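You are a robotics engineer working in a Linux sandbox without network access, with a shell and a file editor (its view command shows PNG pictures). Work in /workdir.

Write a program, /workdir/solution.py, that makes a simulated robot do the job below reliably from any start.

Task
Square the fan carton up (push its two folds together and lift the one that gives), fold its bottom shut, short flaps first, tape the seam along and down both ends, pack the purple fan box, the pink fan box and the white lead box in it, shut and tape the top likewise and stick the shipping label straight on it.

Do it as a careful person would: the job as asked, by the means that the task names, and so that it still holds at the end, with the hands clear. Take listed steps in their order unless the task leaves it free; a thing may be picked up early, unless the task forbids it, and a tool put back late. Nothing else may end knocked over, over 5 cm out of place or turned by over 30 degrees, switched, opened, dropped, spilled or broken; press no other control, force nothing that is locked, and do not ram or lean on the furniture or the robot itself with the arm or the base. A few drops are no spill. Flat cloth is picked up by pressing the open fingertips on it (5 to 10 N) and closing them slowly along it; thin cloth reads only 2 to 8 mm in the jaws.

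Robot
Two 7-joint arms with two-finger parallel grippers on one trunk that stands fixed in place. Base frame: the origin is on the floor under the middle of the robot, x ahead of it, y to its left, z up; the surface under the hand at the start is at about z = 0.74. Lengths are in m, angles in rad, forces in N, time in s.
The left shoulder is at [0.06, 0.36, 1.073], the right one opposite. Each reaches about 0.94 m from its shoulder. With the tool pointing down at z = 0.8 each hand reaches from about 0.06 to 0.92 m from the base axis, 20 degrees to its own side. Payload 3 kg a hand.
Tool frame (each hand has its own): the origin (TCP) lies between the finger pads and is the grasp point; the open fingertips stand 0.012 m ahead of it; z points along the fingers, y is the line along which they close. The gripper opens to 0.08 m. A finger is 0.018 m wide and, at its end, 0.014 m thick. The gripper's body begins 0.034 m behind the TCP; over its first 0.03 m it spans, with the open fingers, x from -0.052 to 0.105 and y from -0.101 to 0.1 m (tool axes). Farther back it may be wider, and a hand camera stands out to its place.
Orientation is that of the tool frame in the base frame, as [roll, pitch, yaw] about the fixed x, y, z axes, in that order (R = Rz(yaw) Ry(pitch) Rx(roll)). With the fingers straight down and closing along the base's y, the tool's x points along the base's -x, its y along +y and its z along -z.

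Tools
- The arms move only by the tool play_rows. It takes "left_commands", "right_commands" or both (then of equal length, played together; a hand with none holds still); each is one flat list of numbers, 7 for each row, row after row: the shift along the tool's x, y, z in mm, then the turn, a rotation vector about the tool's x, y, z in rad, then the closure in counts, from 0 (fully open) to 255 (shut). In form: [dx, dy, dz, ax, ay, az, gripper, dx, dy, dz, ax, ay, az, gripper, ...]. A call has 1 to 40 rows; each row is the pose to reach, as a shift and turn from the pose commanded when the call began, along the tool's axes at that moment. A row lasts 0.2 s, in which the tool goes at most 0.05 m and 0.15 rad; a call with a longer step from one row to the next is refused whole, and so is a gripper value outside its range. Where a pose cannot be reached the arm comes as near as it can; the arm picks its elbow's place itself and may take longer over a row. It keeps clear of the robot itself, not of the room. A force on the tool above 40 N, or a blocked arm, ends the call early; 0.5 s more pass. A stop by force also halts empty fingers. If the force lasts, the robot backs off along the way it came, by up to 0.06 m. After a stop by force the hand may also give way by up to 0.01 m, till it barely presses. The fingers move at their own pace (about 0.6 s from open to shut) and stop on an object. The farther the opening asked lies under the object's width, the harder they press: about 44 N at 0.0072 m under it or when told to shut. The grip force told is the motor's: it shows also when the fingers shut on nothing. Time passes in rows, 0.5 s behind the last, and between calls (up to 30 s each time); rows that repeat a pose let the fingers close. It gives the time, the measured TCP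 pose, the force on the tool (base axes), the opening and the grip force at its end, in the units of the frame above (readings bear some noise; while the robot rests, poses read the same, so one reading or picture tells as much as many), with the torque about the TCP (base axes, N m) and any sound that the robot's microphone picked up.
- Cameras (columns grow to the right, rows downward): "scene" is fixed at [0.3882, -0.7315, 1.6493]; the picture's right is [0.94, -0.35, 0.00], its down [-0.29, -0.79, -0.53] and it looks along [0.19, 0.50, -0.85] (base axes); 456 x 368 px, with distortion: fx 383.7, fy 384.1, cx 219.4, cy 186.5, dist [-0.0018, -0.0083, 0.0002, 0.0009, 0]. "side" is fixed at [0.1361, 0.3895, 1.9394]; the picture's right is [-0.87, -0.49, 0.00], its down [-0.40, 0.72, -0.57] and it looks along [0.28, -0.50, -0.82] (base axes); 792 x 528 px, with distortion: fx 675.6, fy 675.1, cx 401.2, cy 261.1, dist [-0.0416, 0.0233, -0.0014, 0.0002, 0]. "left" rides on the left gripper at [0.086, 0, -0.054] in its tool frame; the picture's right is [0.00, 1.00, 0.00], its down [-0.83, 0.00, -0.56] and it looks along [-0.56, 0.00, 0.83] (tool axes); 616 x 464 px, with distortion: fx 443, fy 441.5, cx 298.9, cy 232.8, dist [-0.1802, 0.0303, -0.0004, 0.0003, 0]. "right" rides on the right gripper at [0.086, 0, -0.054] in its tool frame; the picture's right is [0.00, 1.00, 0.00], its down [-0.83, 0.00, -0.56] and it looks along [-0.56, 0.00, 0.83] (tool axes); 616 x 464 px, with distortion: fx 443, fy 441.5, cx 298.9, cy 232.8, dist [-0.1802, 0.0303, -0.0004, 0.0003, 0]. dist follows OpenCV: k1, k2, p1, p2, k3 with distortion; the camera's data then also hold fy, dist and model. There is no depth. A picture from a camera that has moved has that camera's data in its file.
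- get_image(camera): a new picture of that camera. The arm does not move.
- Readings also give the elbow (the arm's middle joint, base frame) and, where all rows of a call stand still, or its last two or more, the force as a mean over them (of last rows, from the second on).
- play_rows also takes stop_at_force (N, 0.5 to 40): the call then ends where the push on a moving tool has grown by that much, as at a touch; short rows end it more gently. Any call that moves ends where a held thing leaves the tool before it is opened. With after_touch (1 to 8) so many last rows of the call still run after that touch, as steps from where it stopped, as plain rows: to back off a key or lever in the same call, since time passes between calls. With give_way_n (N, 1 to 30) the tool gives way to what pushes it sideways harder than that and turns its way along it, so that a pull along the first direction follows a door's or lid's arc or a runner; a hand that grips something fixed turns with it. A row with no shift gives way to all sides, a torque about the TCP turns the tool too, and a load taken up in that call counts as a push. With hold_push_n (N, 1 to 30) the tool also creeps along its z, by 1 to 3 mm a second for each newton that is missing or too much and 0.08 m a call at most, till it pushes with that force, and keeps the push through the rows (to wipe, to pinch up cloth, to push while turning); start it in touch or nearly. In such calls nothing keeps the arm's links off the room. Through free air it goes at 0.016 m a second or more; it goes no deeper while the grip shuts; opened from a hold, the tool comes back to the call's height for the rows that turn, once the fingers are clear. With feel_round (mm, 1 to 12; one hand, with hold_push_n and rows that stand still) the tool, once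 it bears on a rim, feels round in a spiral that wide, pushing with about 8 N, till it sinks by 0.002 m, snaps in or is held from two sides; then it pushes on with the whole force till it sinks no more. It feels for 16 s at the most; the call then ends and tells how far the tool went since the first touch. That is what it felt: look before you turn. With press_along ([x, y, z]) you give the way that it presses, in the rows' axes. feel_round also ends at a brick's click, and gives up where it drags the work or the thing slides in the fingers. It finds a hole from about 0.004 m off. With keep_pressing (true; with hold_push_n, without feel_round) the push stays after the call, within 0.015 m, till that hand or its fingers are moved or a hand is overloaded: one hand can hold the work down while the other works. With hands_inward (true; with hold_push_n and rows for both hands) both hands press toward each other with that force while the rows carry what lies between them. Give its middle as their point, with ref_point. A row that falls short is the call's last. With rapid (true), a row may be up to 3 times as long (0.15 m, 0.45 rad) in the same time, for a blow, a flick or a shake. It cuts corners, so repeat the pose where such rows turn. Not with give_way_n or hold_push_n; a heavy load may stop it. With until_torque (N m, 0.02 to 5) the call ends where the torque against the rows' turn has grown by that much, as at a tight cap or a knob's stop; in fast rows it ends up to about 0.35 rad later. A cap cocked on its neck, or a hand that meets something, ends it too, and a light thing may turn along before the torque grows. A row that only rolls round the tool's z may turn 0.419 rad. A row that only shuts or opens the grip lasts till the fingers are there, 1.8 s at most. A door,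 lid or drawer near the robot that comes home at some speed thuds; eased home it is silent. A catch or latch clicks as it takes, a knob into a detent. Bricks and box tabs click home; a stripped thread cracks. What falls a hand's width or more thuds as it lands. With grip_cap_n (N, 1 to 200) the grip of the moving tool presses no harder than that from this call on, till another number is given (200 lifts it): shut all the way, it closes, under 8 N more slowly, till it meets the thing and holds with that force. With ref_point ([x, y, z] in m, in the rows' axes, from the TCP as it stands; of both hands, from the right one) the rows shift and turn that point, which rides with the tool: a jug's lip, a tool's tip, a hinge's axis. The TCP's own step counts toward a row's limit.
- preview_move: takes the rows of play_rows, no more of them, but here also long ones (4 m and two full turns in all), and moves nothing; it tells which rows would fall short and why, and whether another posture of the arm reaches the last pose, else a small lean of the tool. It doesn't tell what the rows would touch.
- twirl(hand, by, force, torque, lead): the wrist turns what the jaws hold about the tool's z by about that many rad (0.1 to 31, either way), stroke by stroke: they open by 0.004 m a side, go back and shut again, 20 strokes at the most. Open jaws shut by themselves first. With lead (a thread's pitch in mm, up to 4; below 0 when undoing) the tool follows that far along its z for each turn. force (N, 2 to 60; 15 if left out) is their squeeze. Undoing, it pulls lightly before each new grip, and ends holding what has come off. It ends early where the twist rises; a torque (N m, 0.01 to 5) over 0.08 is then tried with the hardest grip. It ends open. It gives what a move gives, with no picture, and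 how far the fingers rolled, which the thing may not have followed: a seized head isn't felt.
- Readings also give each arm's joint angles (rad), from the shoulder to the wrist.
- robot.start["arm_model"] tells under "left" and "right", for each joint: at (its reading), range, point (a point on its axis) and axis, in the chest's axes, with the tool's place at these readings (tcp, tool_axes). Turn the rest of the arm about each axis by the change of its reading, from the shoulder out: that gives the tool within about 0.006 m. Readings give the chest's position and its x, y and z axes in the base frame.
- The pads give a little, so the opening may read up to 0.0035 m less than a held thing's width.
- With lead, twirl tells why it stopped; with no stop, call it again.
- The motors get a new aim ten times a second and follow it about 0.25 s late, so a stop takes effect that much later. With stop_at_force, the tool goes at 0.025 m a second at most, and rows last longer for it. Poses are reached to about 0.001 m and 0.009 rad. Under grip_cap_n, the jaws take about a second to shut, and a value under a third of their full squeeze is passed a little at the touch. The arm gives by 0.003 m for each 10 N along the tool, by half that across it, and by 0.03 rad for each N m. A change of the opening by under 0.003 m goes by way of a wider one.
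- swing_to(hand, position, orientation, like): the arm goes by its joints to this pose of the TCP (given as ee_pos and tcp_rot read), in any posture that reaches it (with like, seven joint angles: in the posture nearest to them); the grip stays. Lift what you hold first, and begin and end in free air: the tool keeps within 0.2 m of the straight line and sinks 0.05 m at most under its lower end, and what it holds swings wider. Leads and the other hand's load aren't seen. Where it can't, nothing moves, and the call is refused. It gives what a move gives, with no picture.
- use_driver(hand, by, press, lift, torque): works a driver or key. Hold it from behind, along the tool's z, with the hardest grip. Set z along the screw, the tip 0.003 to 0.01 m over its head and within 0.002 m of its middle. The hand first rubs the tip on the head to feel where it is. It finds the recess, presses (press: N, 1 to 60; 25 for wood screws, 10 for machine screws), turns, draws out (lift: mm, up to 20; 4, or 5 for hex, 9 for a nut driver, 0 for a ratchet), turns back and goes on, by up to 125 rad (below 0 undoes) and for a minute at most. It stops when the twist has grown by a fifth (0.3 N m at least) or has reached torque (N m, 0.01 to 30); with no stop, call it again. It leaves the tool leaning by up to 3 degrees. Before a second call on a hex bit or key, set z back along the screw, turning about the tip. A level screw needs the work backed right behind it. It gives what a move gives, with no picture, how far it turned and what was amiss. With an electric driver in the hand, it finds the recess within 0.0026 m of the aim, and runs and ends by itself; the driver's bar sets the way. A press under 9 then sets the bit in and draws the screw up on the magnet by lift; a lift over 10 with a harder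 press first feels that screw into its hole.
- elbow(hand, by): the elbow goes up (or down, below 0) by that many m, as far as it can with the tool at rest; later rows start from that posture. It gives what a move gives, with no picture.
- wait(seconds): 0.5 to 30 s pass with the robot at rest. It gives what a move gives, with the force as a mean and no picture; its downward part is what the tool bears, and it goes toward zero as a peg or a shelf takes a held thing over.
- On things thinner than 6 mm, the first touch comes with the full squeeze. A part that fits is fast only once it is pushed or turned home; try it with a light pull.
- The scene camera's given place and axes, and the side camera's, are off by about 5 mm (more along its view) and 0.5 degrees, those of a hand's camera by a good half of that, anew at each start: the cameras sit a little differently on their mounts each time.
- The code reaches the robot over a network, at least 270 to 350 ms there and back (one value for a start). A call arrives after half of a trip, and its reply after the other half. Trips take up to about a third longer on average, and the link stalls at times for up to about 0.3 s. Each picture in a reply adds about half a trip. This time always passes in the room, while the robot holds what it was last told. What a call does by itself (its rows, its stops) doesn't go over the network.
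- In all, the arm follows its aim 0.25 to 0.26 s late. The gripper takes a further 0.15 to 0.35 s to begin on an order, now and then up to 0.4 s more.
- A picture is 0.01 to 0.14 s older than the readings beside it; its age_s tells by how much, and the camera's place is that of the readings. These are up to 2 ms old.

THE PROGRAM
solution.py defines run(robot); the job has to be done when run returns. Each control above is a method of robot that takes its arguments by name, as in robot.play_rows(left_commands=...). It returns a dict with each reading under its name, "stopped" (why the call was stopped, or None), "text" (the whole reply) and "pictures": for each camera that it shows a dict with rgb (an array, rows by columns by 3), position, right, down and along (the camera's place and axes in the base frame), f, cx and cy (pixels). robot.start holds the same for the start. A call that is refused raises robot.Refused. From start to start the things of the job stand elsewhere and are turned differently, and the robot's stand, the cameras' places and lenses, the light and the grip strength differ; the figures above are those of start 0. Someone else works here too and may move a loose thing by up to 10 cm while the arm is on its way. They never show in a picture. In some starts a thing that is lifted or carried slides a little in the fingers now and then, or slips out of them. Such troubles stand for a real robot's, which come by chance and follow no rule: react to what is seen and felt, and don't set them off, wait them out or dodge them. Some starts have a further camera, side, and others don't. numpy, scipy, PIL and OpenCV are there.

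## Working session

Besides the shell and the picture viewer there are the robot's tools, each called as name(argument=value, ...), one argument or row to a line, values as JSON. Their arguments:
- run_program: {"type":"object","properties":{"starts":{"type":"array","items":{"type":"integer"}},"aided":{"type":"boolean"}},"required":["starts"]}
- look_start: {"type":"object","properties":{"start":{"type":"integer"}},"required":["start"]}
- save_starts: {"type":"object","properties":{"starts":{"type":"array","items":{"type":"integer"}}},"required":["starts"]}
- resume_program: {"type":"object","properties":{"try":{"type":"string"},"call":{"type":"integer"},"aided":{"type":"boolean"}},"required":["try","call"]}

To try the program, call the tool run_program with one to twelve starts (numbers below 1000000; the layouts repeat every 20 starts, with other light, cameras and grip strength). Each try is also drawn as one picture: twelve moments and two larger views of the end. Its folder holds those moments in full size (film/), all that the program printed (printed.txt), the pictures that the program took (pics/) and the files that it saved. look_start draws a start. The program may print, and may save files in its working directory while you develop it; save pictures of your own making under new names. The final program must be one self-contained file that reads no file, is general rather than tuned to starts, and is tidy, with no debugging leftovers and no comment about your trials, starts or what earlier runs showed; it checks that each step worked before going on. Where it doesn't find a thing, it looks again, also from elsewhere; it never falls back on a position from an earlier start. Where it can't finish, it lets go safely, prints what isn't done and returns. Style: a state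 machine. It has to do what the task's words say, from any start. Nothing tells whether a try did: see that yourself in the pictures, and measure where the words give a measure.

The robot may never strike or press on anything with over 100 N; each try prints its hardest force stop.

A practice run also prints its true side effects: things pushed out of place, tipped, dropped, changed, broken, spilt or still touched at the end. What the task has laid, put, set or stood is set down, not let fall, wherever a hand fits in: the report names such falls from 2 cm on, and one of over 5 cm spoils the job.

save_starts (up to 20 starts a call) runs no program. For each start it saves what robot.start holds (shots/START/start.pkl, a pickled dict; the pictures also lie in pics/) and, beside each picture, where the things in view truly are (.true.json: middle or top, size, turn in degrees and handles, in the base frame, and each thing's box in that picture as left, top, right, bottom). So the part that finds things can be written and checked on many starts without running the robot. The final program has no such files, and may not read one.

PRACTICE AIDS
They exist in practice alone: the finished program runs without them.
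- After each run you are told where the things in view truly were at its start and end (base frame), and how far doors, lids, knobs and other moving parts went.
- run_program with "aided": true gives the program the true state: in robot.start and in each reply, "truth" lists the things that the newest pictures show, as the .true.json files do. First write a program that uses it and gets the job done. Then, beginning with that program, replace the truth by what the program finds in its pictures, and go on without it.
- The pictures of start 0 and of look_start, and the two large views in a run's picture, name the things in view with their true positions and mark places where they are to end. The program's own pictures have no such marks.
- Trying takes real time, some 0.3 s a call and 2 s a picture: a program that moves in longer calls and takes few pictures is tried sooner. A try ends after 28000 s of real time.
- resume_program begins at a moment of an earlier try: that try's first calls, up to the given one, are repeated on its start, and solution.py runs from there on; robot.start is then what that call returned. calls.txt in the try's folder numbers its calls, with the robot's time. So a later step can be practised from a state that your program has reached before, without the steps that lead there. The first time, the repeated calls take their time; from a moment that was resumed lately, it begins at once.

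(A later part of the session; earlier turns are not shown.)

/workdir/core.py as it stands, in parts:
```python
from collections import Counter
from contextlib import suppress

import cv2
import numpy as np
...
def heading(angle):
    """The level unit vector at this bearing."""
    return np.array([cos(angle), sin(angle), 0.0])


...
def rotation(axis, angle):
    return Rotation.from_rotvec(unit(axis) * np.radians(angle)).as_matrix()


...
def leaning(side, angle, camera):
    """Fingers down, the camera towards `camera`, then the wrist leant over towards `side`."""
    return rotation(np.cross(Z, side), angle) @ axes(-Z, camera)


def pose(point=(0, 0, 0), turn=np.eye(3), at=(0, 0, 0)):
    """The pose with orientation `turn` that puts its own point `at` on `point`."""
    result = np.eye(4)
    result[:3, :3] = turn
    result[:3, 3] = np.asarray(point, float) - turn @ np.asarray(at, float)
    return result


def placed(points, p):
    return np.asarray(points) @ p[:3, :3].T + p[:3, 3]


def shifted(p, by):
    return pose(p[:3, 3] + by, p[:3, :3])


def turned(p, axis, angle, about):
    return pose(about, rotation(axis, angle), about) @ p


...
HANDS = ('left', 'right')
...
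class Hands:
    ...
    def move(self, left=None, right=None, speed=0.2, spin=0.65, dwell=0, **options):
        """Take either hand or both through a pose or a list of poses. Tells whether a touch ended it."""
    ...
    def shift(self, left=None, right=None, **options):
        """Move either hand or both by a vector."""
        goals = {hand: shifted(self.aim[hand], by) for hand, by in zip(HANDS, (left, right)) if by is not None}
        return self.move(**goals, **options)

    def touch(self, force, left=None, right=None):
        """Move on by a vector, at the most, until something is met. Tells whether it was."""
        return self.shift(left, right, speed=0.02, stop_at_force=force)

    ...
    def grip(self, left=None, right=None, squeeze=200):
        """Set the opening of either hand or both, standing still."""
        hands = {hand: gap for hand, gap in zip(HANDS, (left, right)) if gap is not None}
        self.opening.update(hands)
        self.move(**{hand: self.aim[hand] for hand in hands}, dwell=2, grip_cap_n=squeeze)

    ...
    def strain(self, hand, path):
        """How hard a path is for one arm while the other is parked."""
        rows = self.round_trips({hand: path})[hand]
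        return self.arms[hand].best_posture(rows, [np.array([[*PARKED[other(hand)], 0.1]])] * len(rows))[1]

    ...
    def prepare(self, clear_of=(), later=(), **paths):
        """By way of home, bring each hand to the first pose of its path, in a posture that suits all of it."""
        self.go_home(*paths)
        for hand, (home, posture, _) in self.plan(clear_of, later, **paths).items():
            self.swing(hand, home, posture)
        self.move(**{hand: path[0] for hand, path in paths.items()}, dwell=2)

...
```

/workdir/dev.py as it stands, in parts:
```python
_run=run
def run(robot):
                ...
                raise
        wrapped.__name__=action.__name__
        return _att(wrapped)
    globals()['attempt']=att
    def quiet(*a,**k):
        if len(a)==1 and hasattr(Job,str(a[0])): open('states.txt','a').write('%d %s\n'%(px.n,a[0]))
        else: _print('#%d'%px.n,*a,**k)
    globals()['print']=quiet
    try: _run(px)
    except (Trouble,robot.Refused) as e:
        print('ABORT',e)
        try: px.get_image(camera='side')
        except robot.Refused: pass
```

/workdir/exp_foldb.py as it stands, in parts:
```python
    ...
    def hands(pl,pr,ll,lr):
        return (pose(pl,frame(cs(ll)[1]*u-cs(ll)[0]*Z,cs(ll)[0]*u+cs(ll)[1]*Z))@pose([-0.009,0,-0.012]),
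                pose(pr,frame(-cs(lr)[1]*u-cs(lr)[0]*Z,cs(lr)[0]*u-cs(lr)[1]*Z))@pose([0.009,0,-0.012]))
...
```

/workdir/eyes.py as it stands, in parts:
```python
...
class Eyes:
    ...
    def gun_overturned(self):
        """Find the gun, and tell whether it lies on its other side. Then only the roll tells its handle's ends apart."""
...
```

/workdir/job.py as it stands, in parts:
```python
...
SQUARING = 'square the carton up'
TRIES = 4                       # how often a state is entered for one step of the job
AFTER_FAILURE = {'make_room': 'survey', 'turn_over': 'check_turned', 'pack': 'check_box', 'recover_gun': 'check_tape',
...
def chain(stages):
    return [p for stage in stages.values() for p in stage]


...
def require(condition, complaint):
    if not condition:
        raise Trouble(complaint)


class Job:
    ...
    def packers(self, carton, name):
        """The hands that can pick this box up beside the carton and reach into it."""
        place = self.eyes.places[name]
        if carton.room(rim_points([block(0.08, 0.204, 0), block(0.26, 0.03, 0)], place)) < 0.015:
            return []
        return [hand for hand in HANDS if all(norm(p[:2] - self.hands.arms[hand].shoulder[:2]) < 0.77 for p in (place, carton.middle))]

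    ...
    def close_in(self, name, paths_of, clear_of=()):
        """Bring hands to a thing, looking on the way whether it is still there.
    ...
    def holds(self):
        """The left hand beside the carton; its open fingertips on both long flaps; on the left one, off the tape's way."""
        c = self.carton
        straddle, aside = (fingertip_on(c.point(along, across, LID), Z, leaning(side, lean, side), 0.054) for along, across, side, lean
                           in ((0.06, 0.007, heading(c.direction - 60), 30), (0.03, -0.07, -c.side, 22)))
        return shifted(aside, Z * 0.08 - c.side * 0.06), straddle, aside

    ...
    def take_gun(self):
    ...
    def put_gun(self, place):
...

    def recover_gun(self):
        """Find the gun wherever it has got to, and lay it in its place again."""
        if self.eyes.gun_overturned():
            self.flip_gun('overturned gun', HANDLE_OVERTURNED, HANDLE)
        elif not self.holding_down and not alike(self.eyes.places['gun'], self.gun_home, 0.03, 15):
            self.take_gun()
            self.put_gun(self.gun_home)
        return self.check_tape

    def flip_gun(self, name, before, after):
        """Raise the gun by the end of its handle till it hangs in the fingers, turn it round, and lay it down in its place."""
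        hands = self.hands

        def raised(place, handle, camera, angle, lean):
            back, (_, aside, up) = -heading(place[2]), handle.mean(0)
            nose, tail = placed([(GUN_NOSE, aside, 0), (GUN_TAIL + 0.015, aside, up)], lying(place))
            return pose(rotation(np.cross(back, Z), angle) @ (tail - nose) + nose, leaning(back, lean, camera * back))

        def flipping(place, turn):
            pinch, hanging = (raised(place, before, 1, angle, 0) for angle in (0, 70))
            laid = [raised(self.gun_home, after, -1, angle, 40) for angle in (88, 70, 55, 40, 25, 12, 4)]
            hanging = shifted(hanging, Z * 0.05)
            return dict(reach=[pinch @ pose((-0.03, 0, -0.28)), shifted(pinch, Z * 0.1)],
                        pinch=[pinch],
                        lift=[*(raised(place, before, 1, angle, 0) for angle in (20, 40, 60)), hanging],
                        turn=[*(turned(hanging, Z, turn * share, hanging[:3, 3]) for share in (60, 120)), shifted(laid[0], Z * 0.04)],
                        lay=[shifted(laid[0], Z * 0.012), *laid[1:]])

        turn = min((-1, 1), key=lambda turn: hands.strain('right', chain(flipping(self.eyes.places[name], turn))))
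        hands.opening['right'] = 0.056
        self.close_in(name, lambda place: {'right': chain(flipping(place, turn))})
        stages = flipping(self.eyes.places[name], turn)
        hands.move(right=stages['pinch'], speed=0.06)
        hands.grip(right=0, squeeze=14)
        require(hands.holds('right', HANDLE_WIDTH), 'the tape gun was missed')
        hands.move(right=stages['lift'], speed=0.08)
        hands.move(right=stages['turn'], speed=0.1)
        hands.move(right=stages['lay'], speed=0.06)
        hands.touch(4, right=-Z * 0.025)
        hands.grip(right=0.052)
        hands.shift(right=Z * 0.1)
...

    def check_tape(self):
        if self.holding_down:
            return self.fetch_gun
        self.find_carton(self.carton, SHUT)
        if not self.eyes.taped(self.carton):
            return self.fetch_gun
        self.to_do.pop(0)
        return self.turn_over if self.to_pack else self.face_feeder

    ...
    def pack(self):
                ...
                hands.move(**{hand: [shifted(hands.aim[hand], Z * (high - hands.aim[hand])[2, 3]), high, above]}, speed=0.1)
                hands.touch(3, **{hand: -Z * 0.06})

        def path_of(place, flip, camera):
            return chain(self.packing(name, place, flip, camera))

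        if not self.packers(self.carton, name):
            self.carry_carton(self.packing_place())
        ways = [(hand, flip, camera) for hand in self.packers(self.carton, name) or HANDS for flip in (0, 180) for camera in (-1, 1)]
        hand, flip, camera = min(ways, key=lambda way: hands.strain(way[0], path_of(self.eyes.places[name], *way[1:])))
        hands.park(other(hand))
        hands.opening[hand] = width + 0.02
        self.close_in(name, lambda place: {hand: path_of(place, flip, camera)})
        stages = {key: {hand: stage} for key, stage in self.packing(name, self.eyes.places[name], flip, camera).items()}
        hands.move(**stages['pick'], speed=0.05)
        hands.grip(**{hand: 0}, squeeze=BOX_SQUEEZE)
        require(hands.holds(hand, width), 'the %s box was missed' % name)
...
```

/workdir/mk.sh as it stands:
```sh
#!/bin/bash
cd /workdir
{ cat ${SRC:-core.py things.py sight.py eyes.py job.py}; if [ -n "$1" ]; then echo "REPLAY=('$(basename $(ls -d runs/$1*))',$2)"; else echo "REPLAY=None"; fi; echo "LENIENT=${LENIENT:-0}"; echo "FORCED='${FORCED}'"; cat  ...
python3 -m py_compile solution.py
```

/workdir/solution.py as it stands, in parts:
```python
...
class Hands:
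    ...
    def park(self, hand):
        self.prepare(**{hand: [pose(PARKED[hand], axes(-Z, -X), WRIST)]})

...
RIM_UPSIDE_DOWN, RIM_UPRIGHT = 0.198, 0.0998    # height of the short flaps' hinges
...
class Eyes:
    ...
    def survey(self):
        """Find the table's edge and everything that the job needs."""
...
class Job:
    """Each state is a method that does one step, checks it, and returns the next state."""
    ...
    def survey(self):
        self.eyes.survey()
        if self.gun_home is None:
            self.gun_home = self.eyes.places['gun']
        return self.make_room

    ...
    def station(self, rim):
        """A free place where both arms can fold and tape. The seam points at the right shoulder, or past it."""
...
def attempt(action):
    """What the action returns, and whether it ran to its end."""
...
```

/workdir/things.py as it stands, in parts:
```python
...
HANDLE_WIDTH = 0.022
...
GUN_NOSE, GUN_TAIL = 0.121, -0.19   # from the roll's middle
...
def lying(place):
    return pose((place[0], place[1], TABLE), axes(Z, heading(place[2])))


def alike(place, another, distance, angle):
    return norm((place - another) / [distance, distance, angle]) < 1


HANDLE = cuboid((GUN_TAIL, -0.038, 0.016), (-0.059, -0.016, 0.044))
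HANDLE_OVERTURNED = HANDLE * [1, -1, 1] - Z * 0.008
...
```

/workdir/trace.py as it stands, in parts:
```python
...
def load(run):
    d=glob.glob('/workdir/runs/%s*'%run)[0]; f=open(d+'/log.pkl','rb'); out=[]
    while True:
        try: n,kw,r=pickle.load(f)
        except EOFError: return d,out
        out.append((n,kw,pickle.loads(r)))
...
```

```bash
cd /workdir && cat fakejob.py
```

```text
def require(*a): pass
NAMES=dict(purple='purple fan box',pink='pink fan box',white='white lead box',label='shipping label')
def truth_place(T,name):
    if name=='gun': g=T['red tape gun']; return np.array([*(np.array(g['centre'])+.035*heading(g['yaw'])+.009*heading(g['yaw']+90))[:2],g['yaw']])
    if name=='flat': c=T['fan carton']; return np.array([*(np.array(c['centre'])+.1*heading(c['yaw']))[:2],c['yaw']])
    t=T[NAMES[name]]; return np.array([*t['centre'][:2],180+wrap(t['yaw']+90-180,180)])
Eyes.shoot=lambda s,*h:[None]
def _spot(s,name,*a):
    if sys._getframe(1).f_code.co_name=='check_standing': return False
    s.places.setdefault(name,truth_place(s.robot.T,name)); return True
Eyes.spot=_spot; Eyes.unmoved=lambda *a:True
Eyes.handle_widths=lambda s:np.ones(3); Eyes.inside=lambda *a:True; Eyes.label_on=lambda *a:0; Job.rips=lambda s:9
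class _P: tape_on=lambda s,p,q:np.ones(len(p),bool)
def _shoot(s,*h): s.latest=[_P()]; return s.latest
Eyes.shoot=_shoot
Shape.find=lambda s,p,g,*a:(np.array(g)*([1,1,1,1]+[0]*(len(g)-4)),1)
seam_of=lambda p,c:c
_prep=Hands.prepare
def prep(s,*a,**k):
    r=s.robot; r.transit=1
    if 'clear_of' in k: r.open=False
    try: _prep(s,*a,**k)
    finally: r.transit=0
    if os.environ.get('V'): print('   ',sys._getframe(1).f_code.co_name,list(k),r.report())
Hands.prepare=prep
Hands.bear=lambda s,*a,**k:0.0
def _feel(s,along,up,lean): s.hands.move(right=s.gun_pose(along,up,lean)); return np.sign(along)*(OUTER_LENGTH+ROLLER)
Job.feel_wall=_feel
_take,_put=Job.take_gun,Job.put_gun
def take(s): r=s.hands.robot; r.skip={'red tape gun'}; _take(s); r.gun=True; r.skip=set()
def put(s,place):
    r=s.hands.robot; r.skip={'red tape gun'}; _put(s,place); r.gun=False; r.skip=set(); r.obs['red tape gun']=(np.array([*place[:2],.769])-.035*heading(place[2])-.009*heading(place[2]+90),*r.obs['red tape gun'][1:])
Job.take_gun,Job.put_gun=take,put
if os.environ.get('P'):
    _plan=Hands.plan
    def plan(s,*a,**k):
        r=_plan(s,*a,**k); f=sys._getframe(1)
        while not isinstance(f.f_locals.get('self'),Job): f=f.f_back
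        print('      plan',f.f_code.co_name,f.f_lineno,{h:(v[1],round(v[2],2)) for h,v in r.items()}); return r
    Hands.plan=plan
def swept(f):
    def g(s,goal,*a):
        if s.carton.rim==goal.rim:
            o=s.footprints(); d=min(s.carton.towards(goal,t).room(o) for t in np.linspace(0,1,15)); s.hands.robot.note('CC',d,'sweep')
        return f(s,goal,*a)
    return g
Job.carry_carton=swept(Job.carry_carton); Job.carry_clamped=swept(Job.carry_clamped)
def one(n):
    global table_edge
    r=Fake(n); j=r.job=Job(r); table_edge=lambda p:r.T['edge']-.006; out='%2d'%n; st=j.survey; info=''; r.open=True
    if os.environ.get('TOP'):
        j.survey(); r.reset(); j.to_pack=[]; j.to_do=j.to_do[-2:]; [r.obs.pop(NAMES[b]) for b in BOXES]; j.carton=j.station(RIM_UPRIGHT); j.find_carton(j.carton); st=j.square; r.reset()
    while st:
        ph=st.__name__; r.skip=set()
        if ph=='pack': ph=j.to_pack[0]; r.obs.pop(NAMES[ph]); r.open=True
        if ph=='label': r.skip={'label feeder'}
        if ph=='stand_up': r.job=None
        try: st=st()
        except Trouble as e: out+='\n     %s TROUBLE %s'%(ph,e); break
        r.job=j
        p='%.2f,%.2f,%d'%tuple(j.carton.place[:3]) if j.carton else ''
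        if ph=='start_tape': info+=' L%d'%j.end_lean; continue_=0
        if p not in info[-32:]: info+=' %s:%s'%(ph[:3],p)
        w=r.report()
        if w: out+='\n     %s: %s'%(ph,w)
        if ph==os.environ.get('END') or (os.environ.get('TOP') and ph=='stand_up' and 0): break
    return out[:2]+info+' t=%.0f'%r.time+out[2:]
if __name__=='__main__':
    from multiprocessing import Pool
    if len(sys.argv)==2: print(one(int(sys.argv[1]))); sys.exit()
    with Pool(2) as p:
        for o in p.imap(one,[int(a) for a in sys.argv[1:]] or range(20)): print(o)
```

```bash
cd /workdir && export OMP_NUM_THREADS=1 OPENBLAS_NUM_THREADS=1 && sed -i "s/    s.places.setdefault(name,truth_place(s.robot.T,name)); return True/    if name not in s.places: s.places[name]=truth_place(s.robot.T,name)\n    return True/" fakejob.py && FLIP=1 timeout 550 python3 fake.py | cut -c1-300
```

```text
 0 |  |  | 
 1 | rE -0.080 [ 0.25 -0.47  0.85]@fli600; rJ 0.000 j2@clo157 | rE -0.631 [ 0.18 -0.51  0.82]@fli600; rJ 0.000 j2@clo157; rC 0.004 table:h27@fli600 | rE -0.003 [ 0.27 -0.52  0.88]@fli608; rJ 0.000 j2@clo157
 2 |  |  | 
 3 | rJ 0.079 j7@fli608 | rE -0.007 [ 0.38 -0.68  0.91]@clo157; rJ 0.000 j7@clo157 | 
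 4 | rJ 0.000 j2@fli605 | rJ 0.000 j2@fli605 | rE -0.048 [ 0.32 -0.6   0.84]@fli608; rJ 0.000 j7@fli604
 5 |  |  | 
 6 |  | rE -0.043 [ 0.42 -0.53  0.88]@fli608; rJ 0.000 j7@fli608 | rE -0.043 [ 0.43 -0.52  0.91]@clo157; rJ 0.000 j7@clo157multiprocessing.pool.RemoteTraceback: 
"""
Traceback (most recent call last):
  File "<string>", line 55, in one
  File "<string>", line 355, in park
  File "<string>", line 23, in prep
  File "<string>", line 375, in prepare
  File "<string>", line 358, in go_home
  File "<string>", line 257, in move
  File "<string>", line 267, in _play
  File "/workdir/fake.py", line 85, in play_rows
    if k%2==0 or k==n-1: s.check(rows)
                         ~~~~~~~^^^^^^
  File "/workdir/fake.py", line 58, in check
    i=d.argmin(); s.note(h[0]+'C',d[i],k.split()[0]+(':link%d'%i if i<nl else ':h%d'%(i-nl))+tag)
                  ~~~~~~^^^^^^^^^^^^^^^^^^^^^^^^^^^^^^^^^^^^^^^^^^^^^^^^^^^^^^^^^^^^^^^^^^^^^^^^^
  File "/workdir/fake.py", line 44, in note
    s.w[k]=(v,what+'@%s%d'%(f.f_code.co_name[:3],f.f_lineno))
                            ^^^^^^^^
AttributeError: 'NoneType' object has no attribute 'f_code'
"""

The above exception was the direct cause of the following exception:

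Traceback (most recent call last):
  File "/workdir/fake.py", line 110, in <module>
    exec(open('/workdir/fakejob.py').read())
    ~~~~^^^^^^^^^^^^^^^^^^^^^^^^^^^^^^^^^^^^
  File "<string>", line 81, in <module>
AttributeError: 'NoneType' object has no attribute 'f_code'
```

```bash
cd /workdir && export OMP_NUM_THREADS=1 OPENBLAS_NUM_THREADS=1 && python3 - <<'E'
s=open('job.py').read()
old=s[s.index("        def flipping(place, turn):"):s.index("        hands.move(right=stages['pinch'], speed=0.06)")]
new='''        def flipping(place, camera, turn):
            pinch, *lift = (raised(place, before, camera, angle, 0) for angle in (0, 20, 40, 60, 70))
            first, *lay = (raised(self.gun_home, after, -camera, angle, 0.42 * angle) for angle in (88, 70, 55, 40, 25, 12, 4))
            hanging = shifted(lift.pop(), Z * 0.05)
            return dict(reach=[pinch @ pose(-Z * 0.28 - X * 0.06 * (camera > 0)), shifted(pinch, Z * 0.1)],
                        pinch=[pinch],
                        lift=[*lift, hanging],
                        turn=[*(turned(hanging, Z, turn * angle, hanging[:3, 3]) for angle in (60, 120)), shifted(first, Z * 0.04)],
                        lay=[shifted(first, Z * 0.012), *lay])

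        way = min(product((-1, 1), repeat=2), key=lambda way: hands.strain('right', chain(flipping(self.eyes.places[name], *way))))
        hands.opening['right'] = 0.056
        self.close_in(name, lambda place: {'right': chain(flipping(place, *way))})
        stages = flipping(self.eyes.places[name], *way)
'''
s=s.replace(old,new)
s=s.replace("ways = [(hand, flip, camera) for hand in self.packers(self.carton, name) or HANDS for flip in (0, 180) for camera in (-1, 1)]","ways = product(self.packers(self.carton, name) or HANDS, (0, 180), (-1, 1))")
open('job.py','w').write(s)
s=open('core.py').read()
s=s.replace("from contextlib import suppress\n","from contextlib import suppress\nfrom itertools import product\n")
open('core.py','w').write(s)
s=open('fake.py').read()
s=s.replace("s.w[k]=(v,what+'@%s%d'%(f.f_code.co_name[:3],f.f_lineno))","s.w[k]=(v,what+('@%s%d'%(f.f_code.co_name[:3],f.f_lineno) if f else ''))")
open('fake.py','w').write(s)
E
FLIP=1 timeout 570 python3 fake.py | cut -c1-300
```

```text
 0 |  |  | 
 1 | rE -0.080 [ 0.25 -0.47  0.85]@fli600; rJ 0.000 j2@clo157 | rE -0.599 [ 0.18 -0.51  0.82]@fli600; rJ 0.000 j2@clo157; rC 0.003 table:h27@fli600 | rE -0.005 [ 0.27 -0.52  0.88]@fli608; rJ 0.000 j2@clo157
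 2 |  |  | 
 3 | rJ 0.073 j7@fli608 | rE -0.009 [ 0.38 -0.68  0.91]@clo157; rJ 0.000 j7@clo157 | 
 4 |  |  | rE -0.048 [ 0.32 -0.6   0.84]@fli608; rJ 0.000 j7@fli604
 5 |  |  | 
 6 |  |  | 
 7 | rJ 0.000 j2@clo163 | rE -0.006 [ 0.25 -0.53  0.86]@clo163; rJ 0.000 j4@clo163 | rJ 0.000 j2@clo157
 8 |  | rJ 0.000 j2@fli605 | rE -0.055 [ 0.32 -0.59  0.84]@fli608; rJ 0.000 j2@clo157
 9 |  |  | 
10 |  |  | 
11 |  |  | 
12 |  |  | 
13 |  | rJ 0.061 j7@clo157 | 
14 | rE -0.008 [ 0.28 -0.65  0.79]@fli605; rJ 0.000 j1@fli605 | rJ 0.016 j7@clo157 | rE -0.021 [ 0.28 -0.65  0.84]@fli608; rJ 0.000 j7@fli604
15 |  | rJ 0.021 j2@fli607 | rE -0.204 [ 0.69 -0.6   1.08]@fli604; rJ 0.000 j7@fli604
16 |  | rJ 0.008 j7@fli605 | rE -0.036 [ 0.46 -0.6   0.94]@clo157; rJ 0.000 j7@clo157
17 | rE -0.339 [ 0.66 -0.64  0.88]@fli605; rJ 0.000 j1@fli603 | rE -0.314 [ 0.92 -0.62  1.08]@fli604; rJ 0.000 j2@clo157 | rE -0.208 [ 0.94 -0.61  1.05]@fli605; rJ 0.000 j1@fli603
18 |  |  | rJ 0.025 j7@fli605
19 |  |  | 
```

```bash
cd /workdir && export OMP_NUM_THREADS=1 OPENBLAS_NUM_THREADS=1 && python3 - <<'E'
s=open('job.py').read()
old=s[s.index("    def recover_gun(self):"):s.index("    def check_tape(self):")]
new='''    def recover_gun(self):
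        """Find the gun wherever it has got to, and lay it in its place again."""
        if self.eyes.gun_overturned():
            self.flip_gun('overturned gun', HANDLE_OVERTURNED, HANDLE)
            return self.recover_gun
        if not self.holding_down and not alike(self.eyes.places['gun'], self.gun_home, 0.03, 15):
            self.take_gun()
            self.put_gun(self.gun_home)
        return self.check_tape

    def flip_gun(self, name, before, after):
        """Raise the gun by the end of its handle till it hangs in the fingers, turn it round, and lay it down again."""
        hands, goal = self.hands, np.array([np.clip(self.gun_home[0], 0.52, 0.67), *self.gun_home[1:]])

        def raised(place, handle, angle, lean, camera):
            back, (_, aside, up) = -heading(place[2]), handle.mean(0)
            nose, tail = placed([(GUN_NOSE, aside, 0), (GUN_TAIL + 0.015, aside, up)], lying(place))
            return pose(nose + rotation(np.cross(back, Z), angle) @ (tail - nose), leaning(back, lean, camera * back))

        def lifting(place):
            pinch, slanted = raised(place, before, 0, -15, 1), raised(place, before, 45, 0, 1)
            return {'right': [shifted(pinch, Z * 0.27), shifted(pinch, Z * 0.1), pinch, slanted, shifted(slanted, Z * 0.11)]}

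        lay = [raised(goal, after, angle, 0.42 * angle, -1) for angle in (88, 70, 55, 40, 25, 12, 4)]
        lay[:1] = shifted(lay[0], Z * 0.05), shifted(lay[0], Z * 0.012)
        hands.opening['right'] = 0.056
        pinch, *lift = self.close_in(name, lifting)['right'][2:]
        hands.move(right=pinch, speed=0.06)
        hands.grip(right=0, squeeze=14)
        require(hands.holds('right', HANDLE_WIDTH), 'the tape gun was missed')
        hands.move(right=lift, speed=0.08)
        hands.prepare(right=lay)
        hands.move(right=lay[1:], speed=0.06)
        hands.touch(4, right=-Z * 0.025)
        hands.grip(right=0.052)
        hands.shift(right=Z * 0.1)
        self.eyes.places['gun'] = goal

'''
s=s.replace(old,new)
s=s.replace("TRIES = 4 ","TRIES = 5 ")
open('job.py','w').write(s)
E
FLIP=1 timeout 570 python3 fake.py | cut -c1-300
```

```text
 0 | rE -0.002 [ 0.5  -0.73  0.94]@fli600; rJ 0.000 j2@fli600 | rE -0.002 [ 0.5  -0.73  0.94]@fli600; rJ 0.000 j2@fli600 | rE -0.002 [ 0.5  -0.73  0.94]@fli600; rJ 0.000 j2@fli600
 1 | rJ 0.000 j4@clo163; rC -0.017 wall:link5@fli596 | rE -0.055 [ 0.18 -0.51  0.85]@fli595; rJ 0.000 j2@clo157; rC -0.011 wall:link5@fli599 | rJ 0.000 j2@clo157
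 2 | rJ 0.059 j7@fli600 | rJ 0.059 j7@fli600 | rJ 0.059 j7@fli600
 3 |  |  | 
 4 | rJ 0.000 j2@fli600 | rJ 0.000 j2@fli600 | rJ 0.000 j2@fli600
 5 | rJ 0.000 j2@fli600 | rJ 0.000 j2@fli600 | rJ 0.000 j2@fli600
 6 | rE -0.012 [ 0.53 -0.54  0.97]@fli600; rJ 0.000 j7@fli600 | rE -0.012 [ 0.53 -0.54  0.97]@fli600; rJ 0.000 j7@fli600 | rE -0.012 [ 0.53 -0.54  0.97]@fli600; rJ 0.000 j7@fli600
 7 | rJ 0.000 j2@fli600 | rJ 0.000 j2@fli600 | rJ 0.000 j2@fli600
 8 | rJ 0.000 j2@fli600 | rJ 0.000 j2@fli600 | rJ 0.000 j2@fli600
 9 |  | rE -0.052 [ 0.48 -0.62  1.01]@clo157; rJ 0.000 j7@clo157 | rE -0.052 [ 0.48 -0.62  1.01]@clo157; rJ 0.000 j7@clo157
10 | rE -0.007 [ 0.54 -0.6   0.95]@fli600; rJ 0.000 j7@fli600 | rE -0.007 [ 0.54 -0.6   0.95]@fli600; rJ 0.000 j7@clo157 | rE -0.007 [ 0.54 -0.6   0.95]@fli600; rJ 0.000 j7@clo157
11 | rJ 0.034 j1@fli602 | rJ 0.034 j1@fli602 | rJ 0.034 j1@fli602
12 |  | rE -0.064 [ 0.41 -0.63  0.94]@clo157; rJ 0.000 j7@clo157 | rE -0.064 [ 0.41 -0.63  0.94]@clo157; rJ 0.000 j7@clo157
13 | rJ 0.000 j2@fli600 | rJ 0.000 j2@fli600 | rJ 0.000 j2@fli600
14 | rJ 0.000 j2@fli600 | rJ 0.000 j2@fli600 | rJ 0.000 j2@fli600
15 | rJ 0.000 j2@fli600 | rJ 0.000 j2@fli600 | rJ 0.000 j2@fli600
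16 | rJ 0.000 j2@fli600 | rJ 0.000 j2@fli600 | rJ 0.000 j2@fli600
17 | rE -0.012 [ 0.81 -0.61  1.09]@fli599; rJ 0.000 j7~@fli599 | rE -0.012 [ 0.81 -0.61  1.09]@fli599; rJ 0.000 j7~@fli599 | rE -0.012 [ 0.81 -0.61  1.09]@fli599; rJ 0.000 j7~@fli599
18 | rE -0.002 [ 0.48 -0.71  0.79]@fli600; rJ 0.000 j2@fli600 | rE -0.002 [ 0.48 -0.71  0.79]@fli600; rJ 0.000 j2@fli600 | rE -0.002 [ 0.48 -0.71  0.79]@fli600; rJ 0.000 j2@fli600
19 | rJ 0.077 j7@fli602 | rJ 0.070 j7@clo157 | rJ 0.070 j7@clo157
```

```bash
cd /workdir && export OMP_NUM_THREADS=1 OPENBLAS_NUM_THREADS=1 && sed -i 's/np.array(\[np.clip(self.gun_home\[0\], 0.52, 0.67), \*self.gun_home\[1:\]\])/np.array([np.clip(self.gun_home[0], 0.52, 0.66), self.gun_home[1], 30])/' job.py && FLIP=1 timeout 570 python3 fake.py | cut -c1-250
```

```text
 0 |  | rJ 0.021 j7@clo157 | rJ 0.021 j7@clo157
 1 | rJ 0.000 j4@clo163; rC -0.017 wall:link5@fli596 | rE -0.055 [ 0.18 -0.51  0.85]@fli595; rJ 0.000 j4@clo163; rC -0.011 wall:link5@fli599 | rJ 0.030 j4@clo163
 2 | rJ 0.004 j1@fli602 | rJ 0.004 j1@fli602 | rJ 0.004 j1@fli602
 3 |  |  | 
 4 | rJ 0.000 j2@fli600 | rJ 0.000 j2@fli600 | rJ 0.000 j2@fli600
 5 |  | rJ 0.021 j7@clo157 | rJ 0.021 j7@clo157
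 6 |  |  | 
 7 |  | rJ 0.019 j4@fli595 | 
 8 | rJ 0.000 j2@fli600 | rJ 0.000 j2@fli600 | rJ 0.000 j2@fli600
 9 |  | rE -0.010 [ 0.49 -0.51  1.17]@clo157; rJ 0.000 j7@clo157 | rE -0.010 [ 0.49 -0.51  1.17]@clo157; rJ 0.000 j7@clo157
10 | rJ 0.052 j1@fli602 | rJ 0.052 j1@fli602 | rJ 0.052 j1@fli602
11 | rJ 0.054 j1@fli602 | rJ 0.054 j1@fli602 | rJ 0.054 j1@fli602
12 |  | rE -0.006 [ 0.49 -0.52  1.17]@clo157; rJ 0.000 j7@clo157 | rE -0.006 [ 0.49 -0.52  1.17]@clo157; rJ 0.000 j7@clo157
13 |  | rJ 0.018 j7@clo157 | rJ 0.018 j7@clo157
14 |  | rJ 0.026 j7@clo157 | rJ 0.026 j7@clo157
15 | rJ 0.000 j2@fli600 | rJ 0.000 j2@fli600 | rJ 0.000 j2@fli600
16 | rJ 0.033 j1@fli602 | rJ 0.033 j1@fli602 | rJ 0.033 j1@fli602
17 | rJ 0.002 j1@fli602 | rJ 0.002 j1@fli602 | rJ 0.002 j1@fli602
18 | rE -0.003 [ 0.51 -0.76  0.79]@fli600; rJ 0.000 j2@fli600 | rE -0.003 [ 0.51 -0.76  0.79]@fli600; rJ 0.000 j2@fli600 | rE -0.003 [ 0.51 -0.76  0.79]@fli600; rJ 0.000 j2@fli600
19 | rJ 0.038 j7@fli602 | rJ 0.037 j7@clo157 | rJ 0.037 j7@clo157
```

```bash
cd /workdir && export OMP_NUM_THREADS=1 OPENBLAS_NUM_THREADS=1 && sed -i 's/0.52, 0.66), self.gun_home\[1\], 30\])/0.52, 0.66), self.gun_home[1], 45])/' job.py && sed -i 's/for dx,dy,da in((0,0,0),(-.07,-.08,-15),(.03,.05,25)):/for dx,dy,da in((0,0,0),(-.04,-.06,-15)):/' fakejob.py && FLIP=1 timeout 570 python3 fake.py | cut -c1-250; python3 -c "
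import pickle;s=pickle.load(open('shots/6/start.pkl','rb'));print(s['arm_model']['right']['range'], s['left_ee_pos'],s['right_ee_pos'])"
```

```text
 0 |  | 
 1 | rJ 0.000 j4@clo163; rC -0.017 wall:link5@fli596 | rE -0.033 [ 0.21 -0.49  0.86]@clo163; rJ 0.000 j2@clo157
 2 |  | 
 3 |  | 
 4 |  | 
 5 |  | 
 6 |  | 
 7 |  | rJ 0.059 j4@fli595
 8 |  | rJ 0.076 j4@clo163
 9 |  | 
10 |  | 
11 |  | 
12 |  | 
13 |  | 
14 |  | 
15 |  | 
16 |  | 
17 |  | 
18 |  | 
19 |  | 
[[-2.86234, 2.86234], [-1.72788, 1.72788], [-2.86234, 2.86234], [0.10472, 3.03687], [-2.86234, 2.86234], [-0.57596, 3.12414], [-3.64774, 2.07694]] [0.4873, 0.2007, 1.0363] [0.6165, -0.2348, 1.088]
```

```bash
cd /workdir && python3 - <<'E'
s=open('dev.py').read()
s=s.replace("    try: _run(px)\n","""    if EXPERIMENT and np.allclose(px.start['left_ee_pos'],[0.4873,0.2007,1.0363],atol=0.004): return experiment(px)
    try: _run(px)
""")
open('dev.py','w').write(s)
open('exp_flip.py','w').write('''
def experiment(robot):
    job=Job(robot); job.survey(); job.carton=job.station(RIM_UPRIGHT); job.hands.park('left')
    def flip(): job.flip_gun('gun',HANDLE,HANDLE_OVERTURNED)
    if not attempt(flip)[1]: attempt(job.let_go)
    for _ in range(3):
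        r,ok=attempt(job.recover_gun); print('recover',r and r.__name__,job.eyes.places['gun'],job.eyes.places.get('overturned gun'))
        if not ok: attempt(job.let_go)
        if r==job.check_tape: break
    job.eyes.gun_overturned(); print(job.eyes.places['gun'],job.gun_home)
''')
s=open('mk.sh').read()
s=s.replace('cat dev.py; }','echo "EXPERIMENT=\'${EXP}\'"; [ -n "$EXP" ] && cat $EXP; cat dev.py; }')
open('mk.sh','w').write(s)
E
EXP=exp_flip.py ./mk.sh && tail -5 solution.py && for f in core things sight eyes job; do cp $f.py bak/${f}_050.py; done
```

```text
    try: _run(px)
    except (Trouble,robot.Refused) as e:
        print('ABORT',e)
        try: px.get_image(camera='side')
        except robot.Refused: pass
```

run_program(
  starts=[6,27,38,47,58,41,44,29,31,35,54,37],
  aided=true,
)

```text
start 6: the program ran to its end; ended at 184 s after 83 calls; force stops 0; side effects: none; picture: runs/050_start6/film.png
truly, at the start (base frame, m): fan carton middle [0.466, -0.114, 0.742], turned -80.0 degrees; purple fan box middle [0.504, 0.168, 0.778], turned -97.0 degrees; fan carton inside top [0.422, -0.122, 0.843], turned -80.0 degrees; pink fan box middle [0.569, 0.271, 0.778], turned 77.0 degrees; white lead box middle [0.448, 0.082, 0.76], turned -79.0 degrees; shipping label middle [0.679, 0.138, 0.815], turned -103.0 degrees; fan carton back top flap middle [0.601, -0.292, 0.753], turned to 0.0 degrees (shut 90.0, open 0.0); label feeder middle [0.704, 0.132, 0.777], turned -103.0 degrees; leaflet middle [0.853, -0.303, 0.873], turned -93.0 degrees; fan carton back wall middle [0.502, -0.31, 0.753], turned to 178.0 degrees (shut 90.0, open 0.0); fan carton front top flap middle [0.566, -0.096, 0.742], turned to 0.0 degrees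 (shut 90.0, open 0.0); fan carton left top flap middle [0.558, -0.077, 0.749], turned to 0.0 degrees (shut 90.0, open 0.0); new impeller middle [0.523, 0.465, 0.752], turned -90.0 degrees; fan carton left wall middle [0.462, -0.094, 0.749], turned to 2.0 degrees (shut 90.0, open 0.0); red scrap tray middle [0.648, 0.425, 0.755], turned -90.0 degrees; fan carton back bottom flap middle [0.402, -0.328, 0.753], turned to 0.0 degrees (shut 90.0, open 0.0)
truly, at the end (base frame, m): fan carton middle [0.468, -0.113, 0.742], turned -80.0 degrees; purple fan box middle [0.504, 0.168, 0.778], turned -97.0 degrees; fan carton inside top [0.424, -0.12, 0.844], turned -80.0 degrees; pink fan box middle [0.569, 0.271, 0.778], turned 77.0 degrees; white lead box middle [0.448, 0.082, 0.76], turned -79.0 degrees; shipping label middle [0.679, 0.138, 0.815], turned -103.0 degrees; new impeller middle [0.523, 0.465, 0.752], turned -90.0 degrees; red scrap tray middle [0.648, 0.425, 0.755], turned -90.0 degrees; broken impeller middle [0.443, 0.545, 0.752], turned -90.0 degrees
truly, parts that move: fan carton back top flap turns from 90 (shut) to 0 (open) degrees: 0 at the start, 0 to 0.3 on the way, 0.3 at the end; fan carton back wall turns from 90 (shut) to 0 (open) degrees: 178 at the start, 178 to 178 on the way, 178 at the end; fan carton front top flap turns from 90 (shut) to 0 (open) degrees: 0 at the start, 0 to 0 on the way, 0 at the end; fan carton left top flap turns from 90 (shut) to 0 (open) degrees: 0 at the start, 0 to 0 on the way, 0 at the end; fan carton left wall turns from 90 (shut) to 0 (open) degrees: 2 at the start, 2 to 2 on the way, 2 at the end; fan carton back bottom flap turns from 90 (shut) to 0 (open) degrees: 0 at the start, 0 to 0.5 on the way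, 0.5 at the end; fan carton right bottom flap turns from 90 (shut) to 0 (open) degrees: -0 at the start, -0.2 to -0 on the way, -0.2 at the end; fan carton right wall turns from 90 (shut) to 0 (open) degrees: 2 at the start, 2 to 2 on the way, 2 at the end
#57   recover_gun failed: a move was cut short: stopped in row 12 (right hand): the held thing left the tool; the commanded pose is now the measured one
#57 recover None [ 0.5942 -0.5173 45.    ] [ 0.5863 -0.5269 44.5982]
#79 recover check_tape [ 0.5942 -0.5173 -4.1198] [ 0.5863 -0.5269 44.5982]
#83 [ 0.5938 -0.5177 -3.7875] [ 0.5942 -0.5173 -4.1198]

start 27: the program ran to its end; ended at 1140 s after 472 calls; force stops 0; side effects: none; picture: runs/050_start27/film.png
truly, at the start (base frame, m): fan carton middle [0.448, -0.07, 0.742], turned -90.0 degrees; purple fan box middle [0.385, 0.188, 0.778], turned -90.0 degrees; fan carton inside top [0.403, -0.07, 0.843], turned -90.0 degrees; pink fan box middle [0.343, 0.3, 0.778], turned -71.0 degrees; white lead box middle [0.398, 0.109, 0.76], turned -89.0 degrees; shipping label middle [0.568, 0.16, 0.815], turned -90.0 degrees; fan carton left top flap middle [0.545, -0.05, 0.749], turned to 0.0 degrees (shut 90.0, open 0.0); fan carton left wall middle [0.448, -0.05, 0.749], turned to 2.0 degrees (shut 90.0, open 0.0); fan carton front top flap middle [0.549, -0.07, 0.742], turned to 0.0 degrees (shut 90.0, open 0.0); fan carton back top flap middle [0.549, -0.27, 0.753], turned to 0.0 degrees (shut 90.0, open 0.0); fan carton back wall middle [0.448, -0.27, 0.753], turned to 178.0 degrees (shut 90.0, open 0.0); red scrap tray middle [0.548, 0.475, 0.755], turned -90.0 degrees; label feeder middle [0.594, 0.16, 0.777], turned -90.0 degrees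; leaflet middle [0.787, -0.19, 0.873], turned -90.0 degrees; fan carton left bottom flap middle [0.351, -0.05, 0.749], turned to 0.0 degrees (shut 90.0, open 0.0); fan carton front bottom flap middle [0.347, -0.07, 0.742], turned to 0.0 degrees (shut 90.0, open 0.0)
truly, at the end (base frame, m): fan carton middle [0.452, -0.018, 0.792], turned 0.0 degrees; purple fan box middle [0.545, -0.122, 0.785], turned 0.0 degrees; fan carton inside top [0.452, -0.119, 0.748], turned 0.0 degrees; pink fan box middle [0.364, -0.121, 0.785], turned 3.0 degrees; white lead box middle [0.455, -0.117, 0.763], turned 1.0 degrees; shipping label middle [0.449, -0.071, 0.845], turned -91.0 degrees; fan carton back top flap middle [0.459, -0.171, 0.843], turned to 89.7 degrees (shut 90.0, open 0.0); fan carton front top flap middle [0.452, -0.068, 0.843], turned to 90.1 degrees (shut 90.0, open 0.0); fan carton left top flap middle [0.384, -0.118, 0.839], turned to 89.8 degrees (shut 90.0, open 0.0); fan carton right top flap middle [0.527, -0.121, 0.839], turned to 89.8 degrees (shut 90.0, open 0.0); fan carton back wall middle [0.458, -0.221, 0.792], turned to 91.9 degrees (shut 90.0, open 0.0); fan carton left wall middle [0.334, -0.119, 0.792], turned to 88.1 degrees (shut 90.0, open 0.0)
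truly, parts that move: fan carton left top flap turns from 90 (shut) to 0 (open) degrees: 0 at the start, 0 to 95.5 on the way, 89.8 at the end; fan carton left wall turns from 90 (shut) to 0 (open) degrees: 2 at the start, 2 to 135 on the way, 88.1 at the end; fan carton front top flap turns from 90 (shut) to 0 (open) degrees: 0 at the start, -1.1 to 90.2 on the way, 90.1 at the end; fan carton back top flap turns from 90 (shut) to 0 (open) degrees: 0 at the start, -18.7 to 90.2 on the way, 89.7 at the end; fan carton back wall turns from 90 (shut) to 0 (open) degrees: 178 at the start, 45 to 178 on the way, 91.9 at the end; fan carton left bottom flap turns from 90 (shut) to 0 (open) degrees: 0 at the start, 0 to 96.3 on the way, 89.8 at the end; fan carton front bottom flap turns from 90 (shut) to 0 (open) degrees: 0 at the start, -0.6 to 90.2 on the way, 90 at the end; fan carton back bottom flap turns from 90 (shut) to 0 (open) degrees: 0 at the start, -18.1 to 90.2 on the way, 90 at the end
#106    pivot -1.0
#174    taped True
#220    inside True
#250    inside True
#272    inside True
#338    pivot -0.8
#403    taped True
#472    label_on 0.3268679248122339
#472 All done.

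start 38: the program ran to its end; ended at 1176 s after 487 calls; force stops 0; side effects: none; picture: runs/050_start38/film.png
truly, at the start (base frame, m): fan carton middle [0.609, -0.168, 0.742], turned -99.0 degrees; purple fan box middle [0.529, 0.094, 0.778], turned -85.0 degrees; fan carton inside top [0.565, -0.161, 0.843], turned -99.0 degrees; pink fan box middle [0.525, 0.248, 0.778], turned 111.0 degrees; white lead box middle [0.631, 0.012, 0.76], turned -84.0 degrees; shipping label middle [0.759, 0.039, 0.815], turned -107.0 degrees; fan carton back wall middle [0.579, -0.365, 0.753], turned to 178.0 degrees (shut 90.0, open 0.0); fan carton right wall middle [0.576, -0.385, 0.745], turned to 2.0 degrees (shut 90.0, open 0.0); fan carton back bottom flap middle [0.478, -0.35, 0.753], turned to 0.0 degrees (shut 90.0, open 0.0); fan carton back top flap middle [0.679, -0.381, 0.753], turned to 0.0 degrees (shut 90.0, open 0.0); fan carton right bottom flap middle [0.479, -0.37, 0.745], turned to -0.0 degrees (shut 90.0, open 0.0); fan carton right top flap middle [0.672, -0.4, 0.745], turned to -0.0 degrees (shut 90.0, open 0.0); fan carton left wall middle [0.612, -0.148, 0.749], turned to 2.0 degrees (shut 90.0, open 0.0); fan carton front bottom flap middle [0.509, -0.152, 0.742], turned to 0.0 degrees (shut 90.0, open 0.0); fan carton front top flap middle [0.709, -0.183, 0.742], turned to 0.0 degrees (shut 90.0, open 0.0); fan carton left bottom flap middle [0.516, -0.133, 0.749], turned to 0.0 degrees (shut 90.0, open 0.0)
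truly, at the end (base frame, m): fan carton middle [0.497, -0.046, 0.792], turned 24.0 degrees; purple fan box middle [0.623, -0.101, 0.785], turned 25.0 degrees; fan carton inside top [0.538, -0.139, 0.748], turned 24.0 degrees; pink fan box middle [0.459, -0.171, 0.785], turned -156.0 degrees; white lead box middle [0.538, -0.131, 0.765], turned 24.0 degrees; shipping label middle [0.516, -0.093, 0.845], turned -63.0 degrees; fan carton front top flap middle [0.518, -0.092, 0.843], turned to 90.1 degrees (shut 90.0, open 0.0); fan carton back top flap middle [0.563, -0.184, 0.843], turned to 89.6 degrees (shut 90.0, open 0.0); fan carton left top flap middle [0.475, -0.166, 0.839], turned to 89.8 degrees (shut 90.0, open 0.0); fan carton right top flap middle [0.606, -0.11, 0.839], turned to 89.8 degrees (shut 90.0, open 0.0); fan carton back wall middle [0.583, -0.23, 0.792], turned to 91.3 degrees (shut 90.0, open 0.0); fan carton left wall middle [0.429, -0.188, 0.792], turned to 88.7 degrees (shut 90.0, open 0.0)
truly, parts that move: fan carton back wall turns from 90 (shut) to 0 (open) degrees: 178 at the start, 45 to 178 on the way, 91.3 at the end; fan carton right wall turns from 90 (shut) to 0 (open) degrees: 2 at the start, 2 to 135 on the way, 88.7 at the end; fan carton back bottom flap turns from 90 (shut) to 0 (open) degrees: 0 at the start, -17.6 to 90.2 on the way, 90 at the end; fan carton back top flap turns from 90 (shut) to 0 (open) degrees: 0 at the start, -17 to 90.2 on the way, 89.6 at the end; fan carton right bottom flap turns from 90 (shut) to 0 (open) degrees: -0 at the start, -0 to 95.3 on the way, 89.8 at the end; fan carton right top flap turns from 90 (shut) to 0 (open) degrees: -0 at the start, -0.5 to 96.4 on the way, 89.8 at the end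; fan carton left wall turns from 90 (shut) to 0 (open) degrees: 2 at the start, 2 to 135 on the way, 88.7 at the end; fan carton front bottom flap turns from 90 (shut) to 0 (open) degrees: 0 at the start, -0.2 to 90.2 on the way, 90 at the end
#120    pivot -1.1
#185    taped True
#231    inside True
#261    inside True
#299    inside True
#365    pivot -0.8
#432    taped True
#487    label_on 2.583364552966998
#487 All done.

start 47: the program ran to its end; ended at 1122 s after 475 calls; force stops 0; side effects: none; picture: runs/050_start47/film.png
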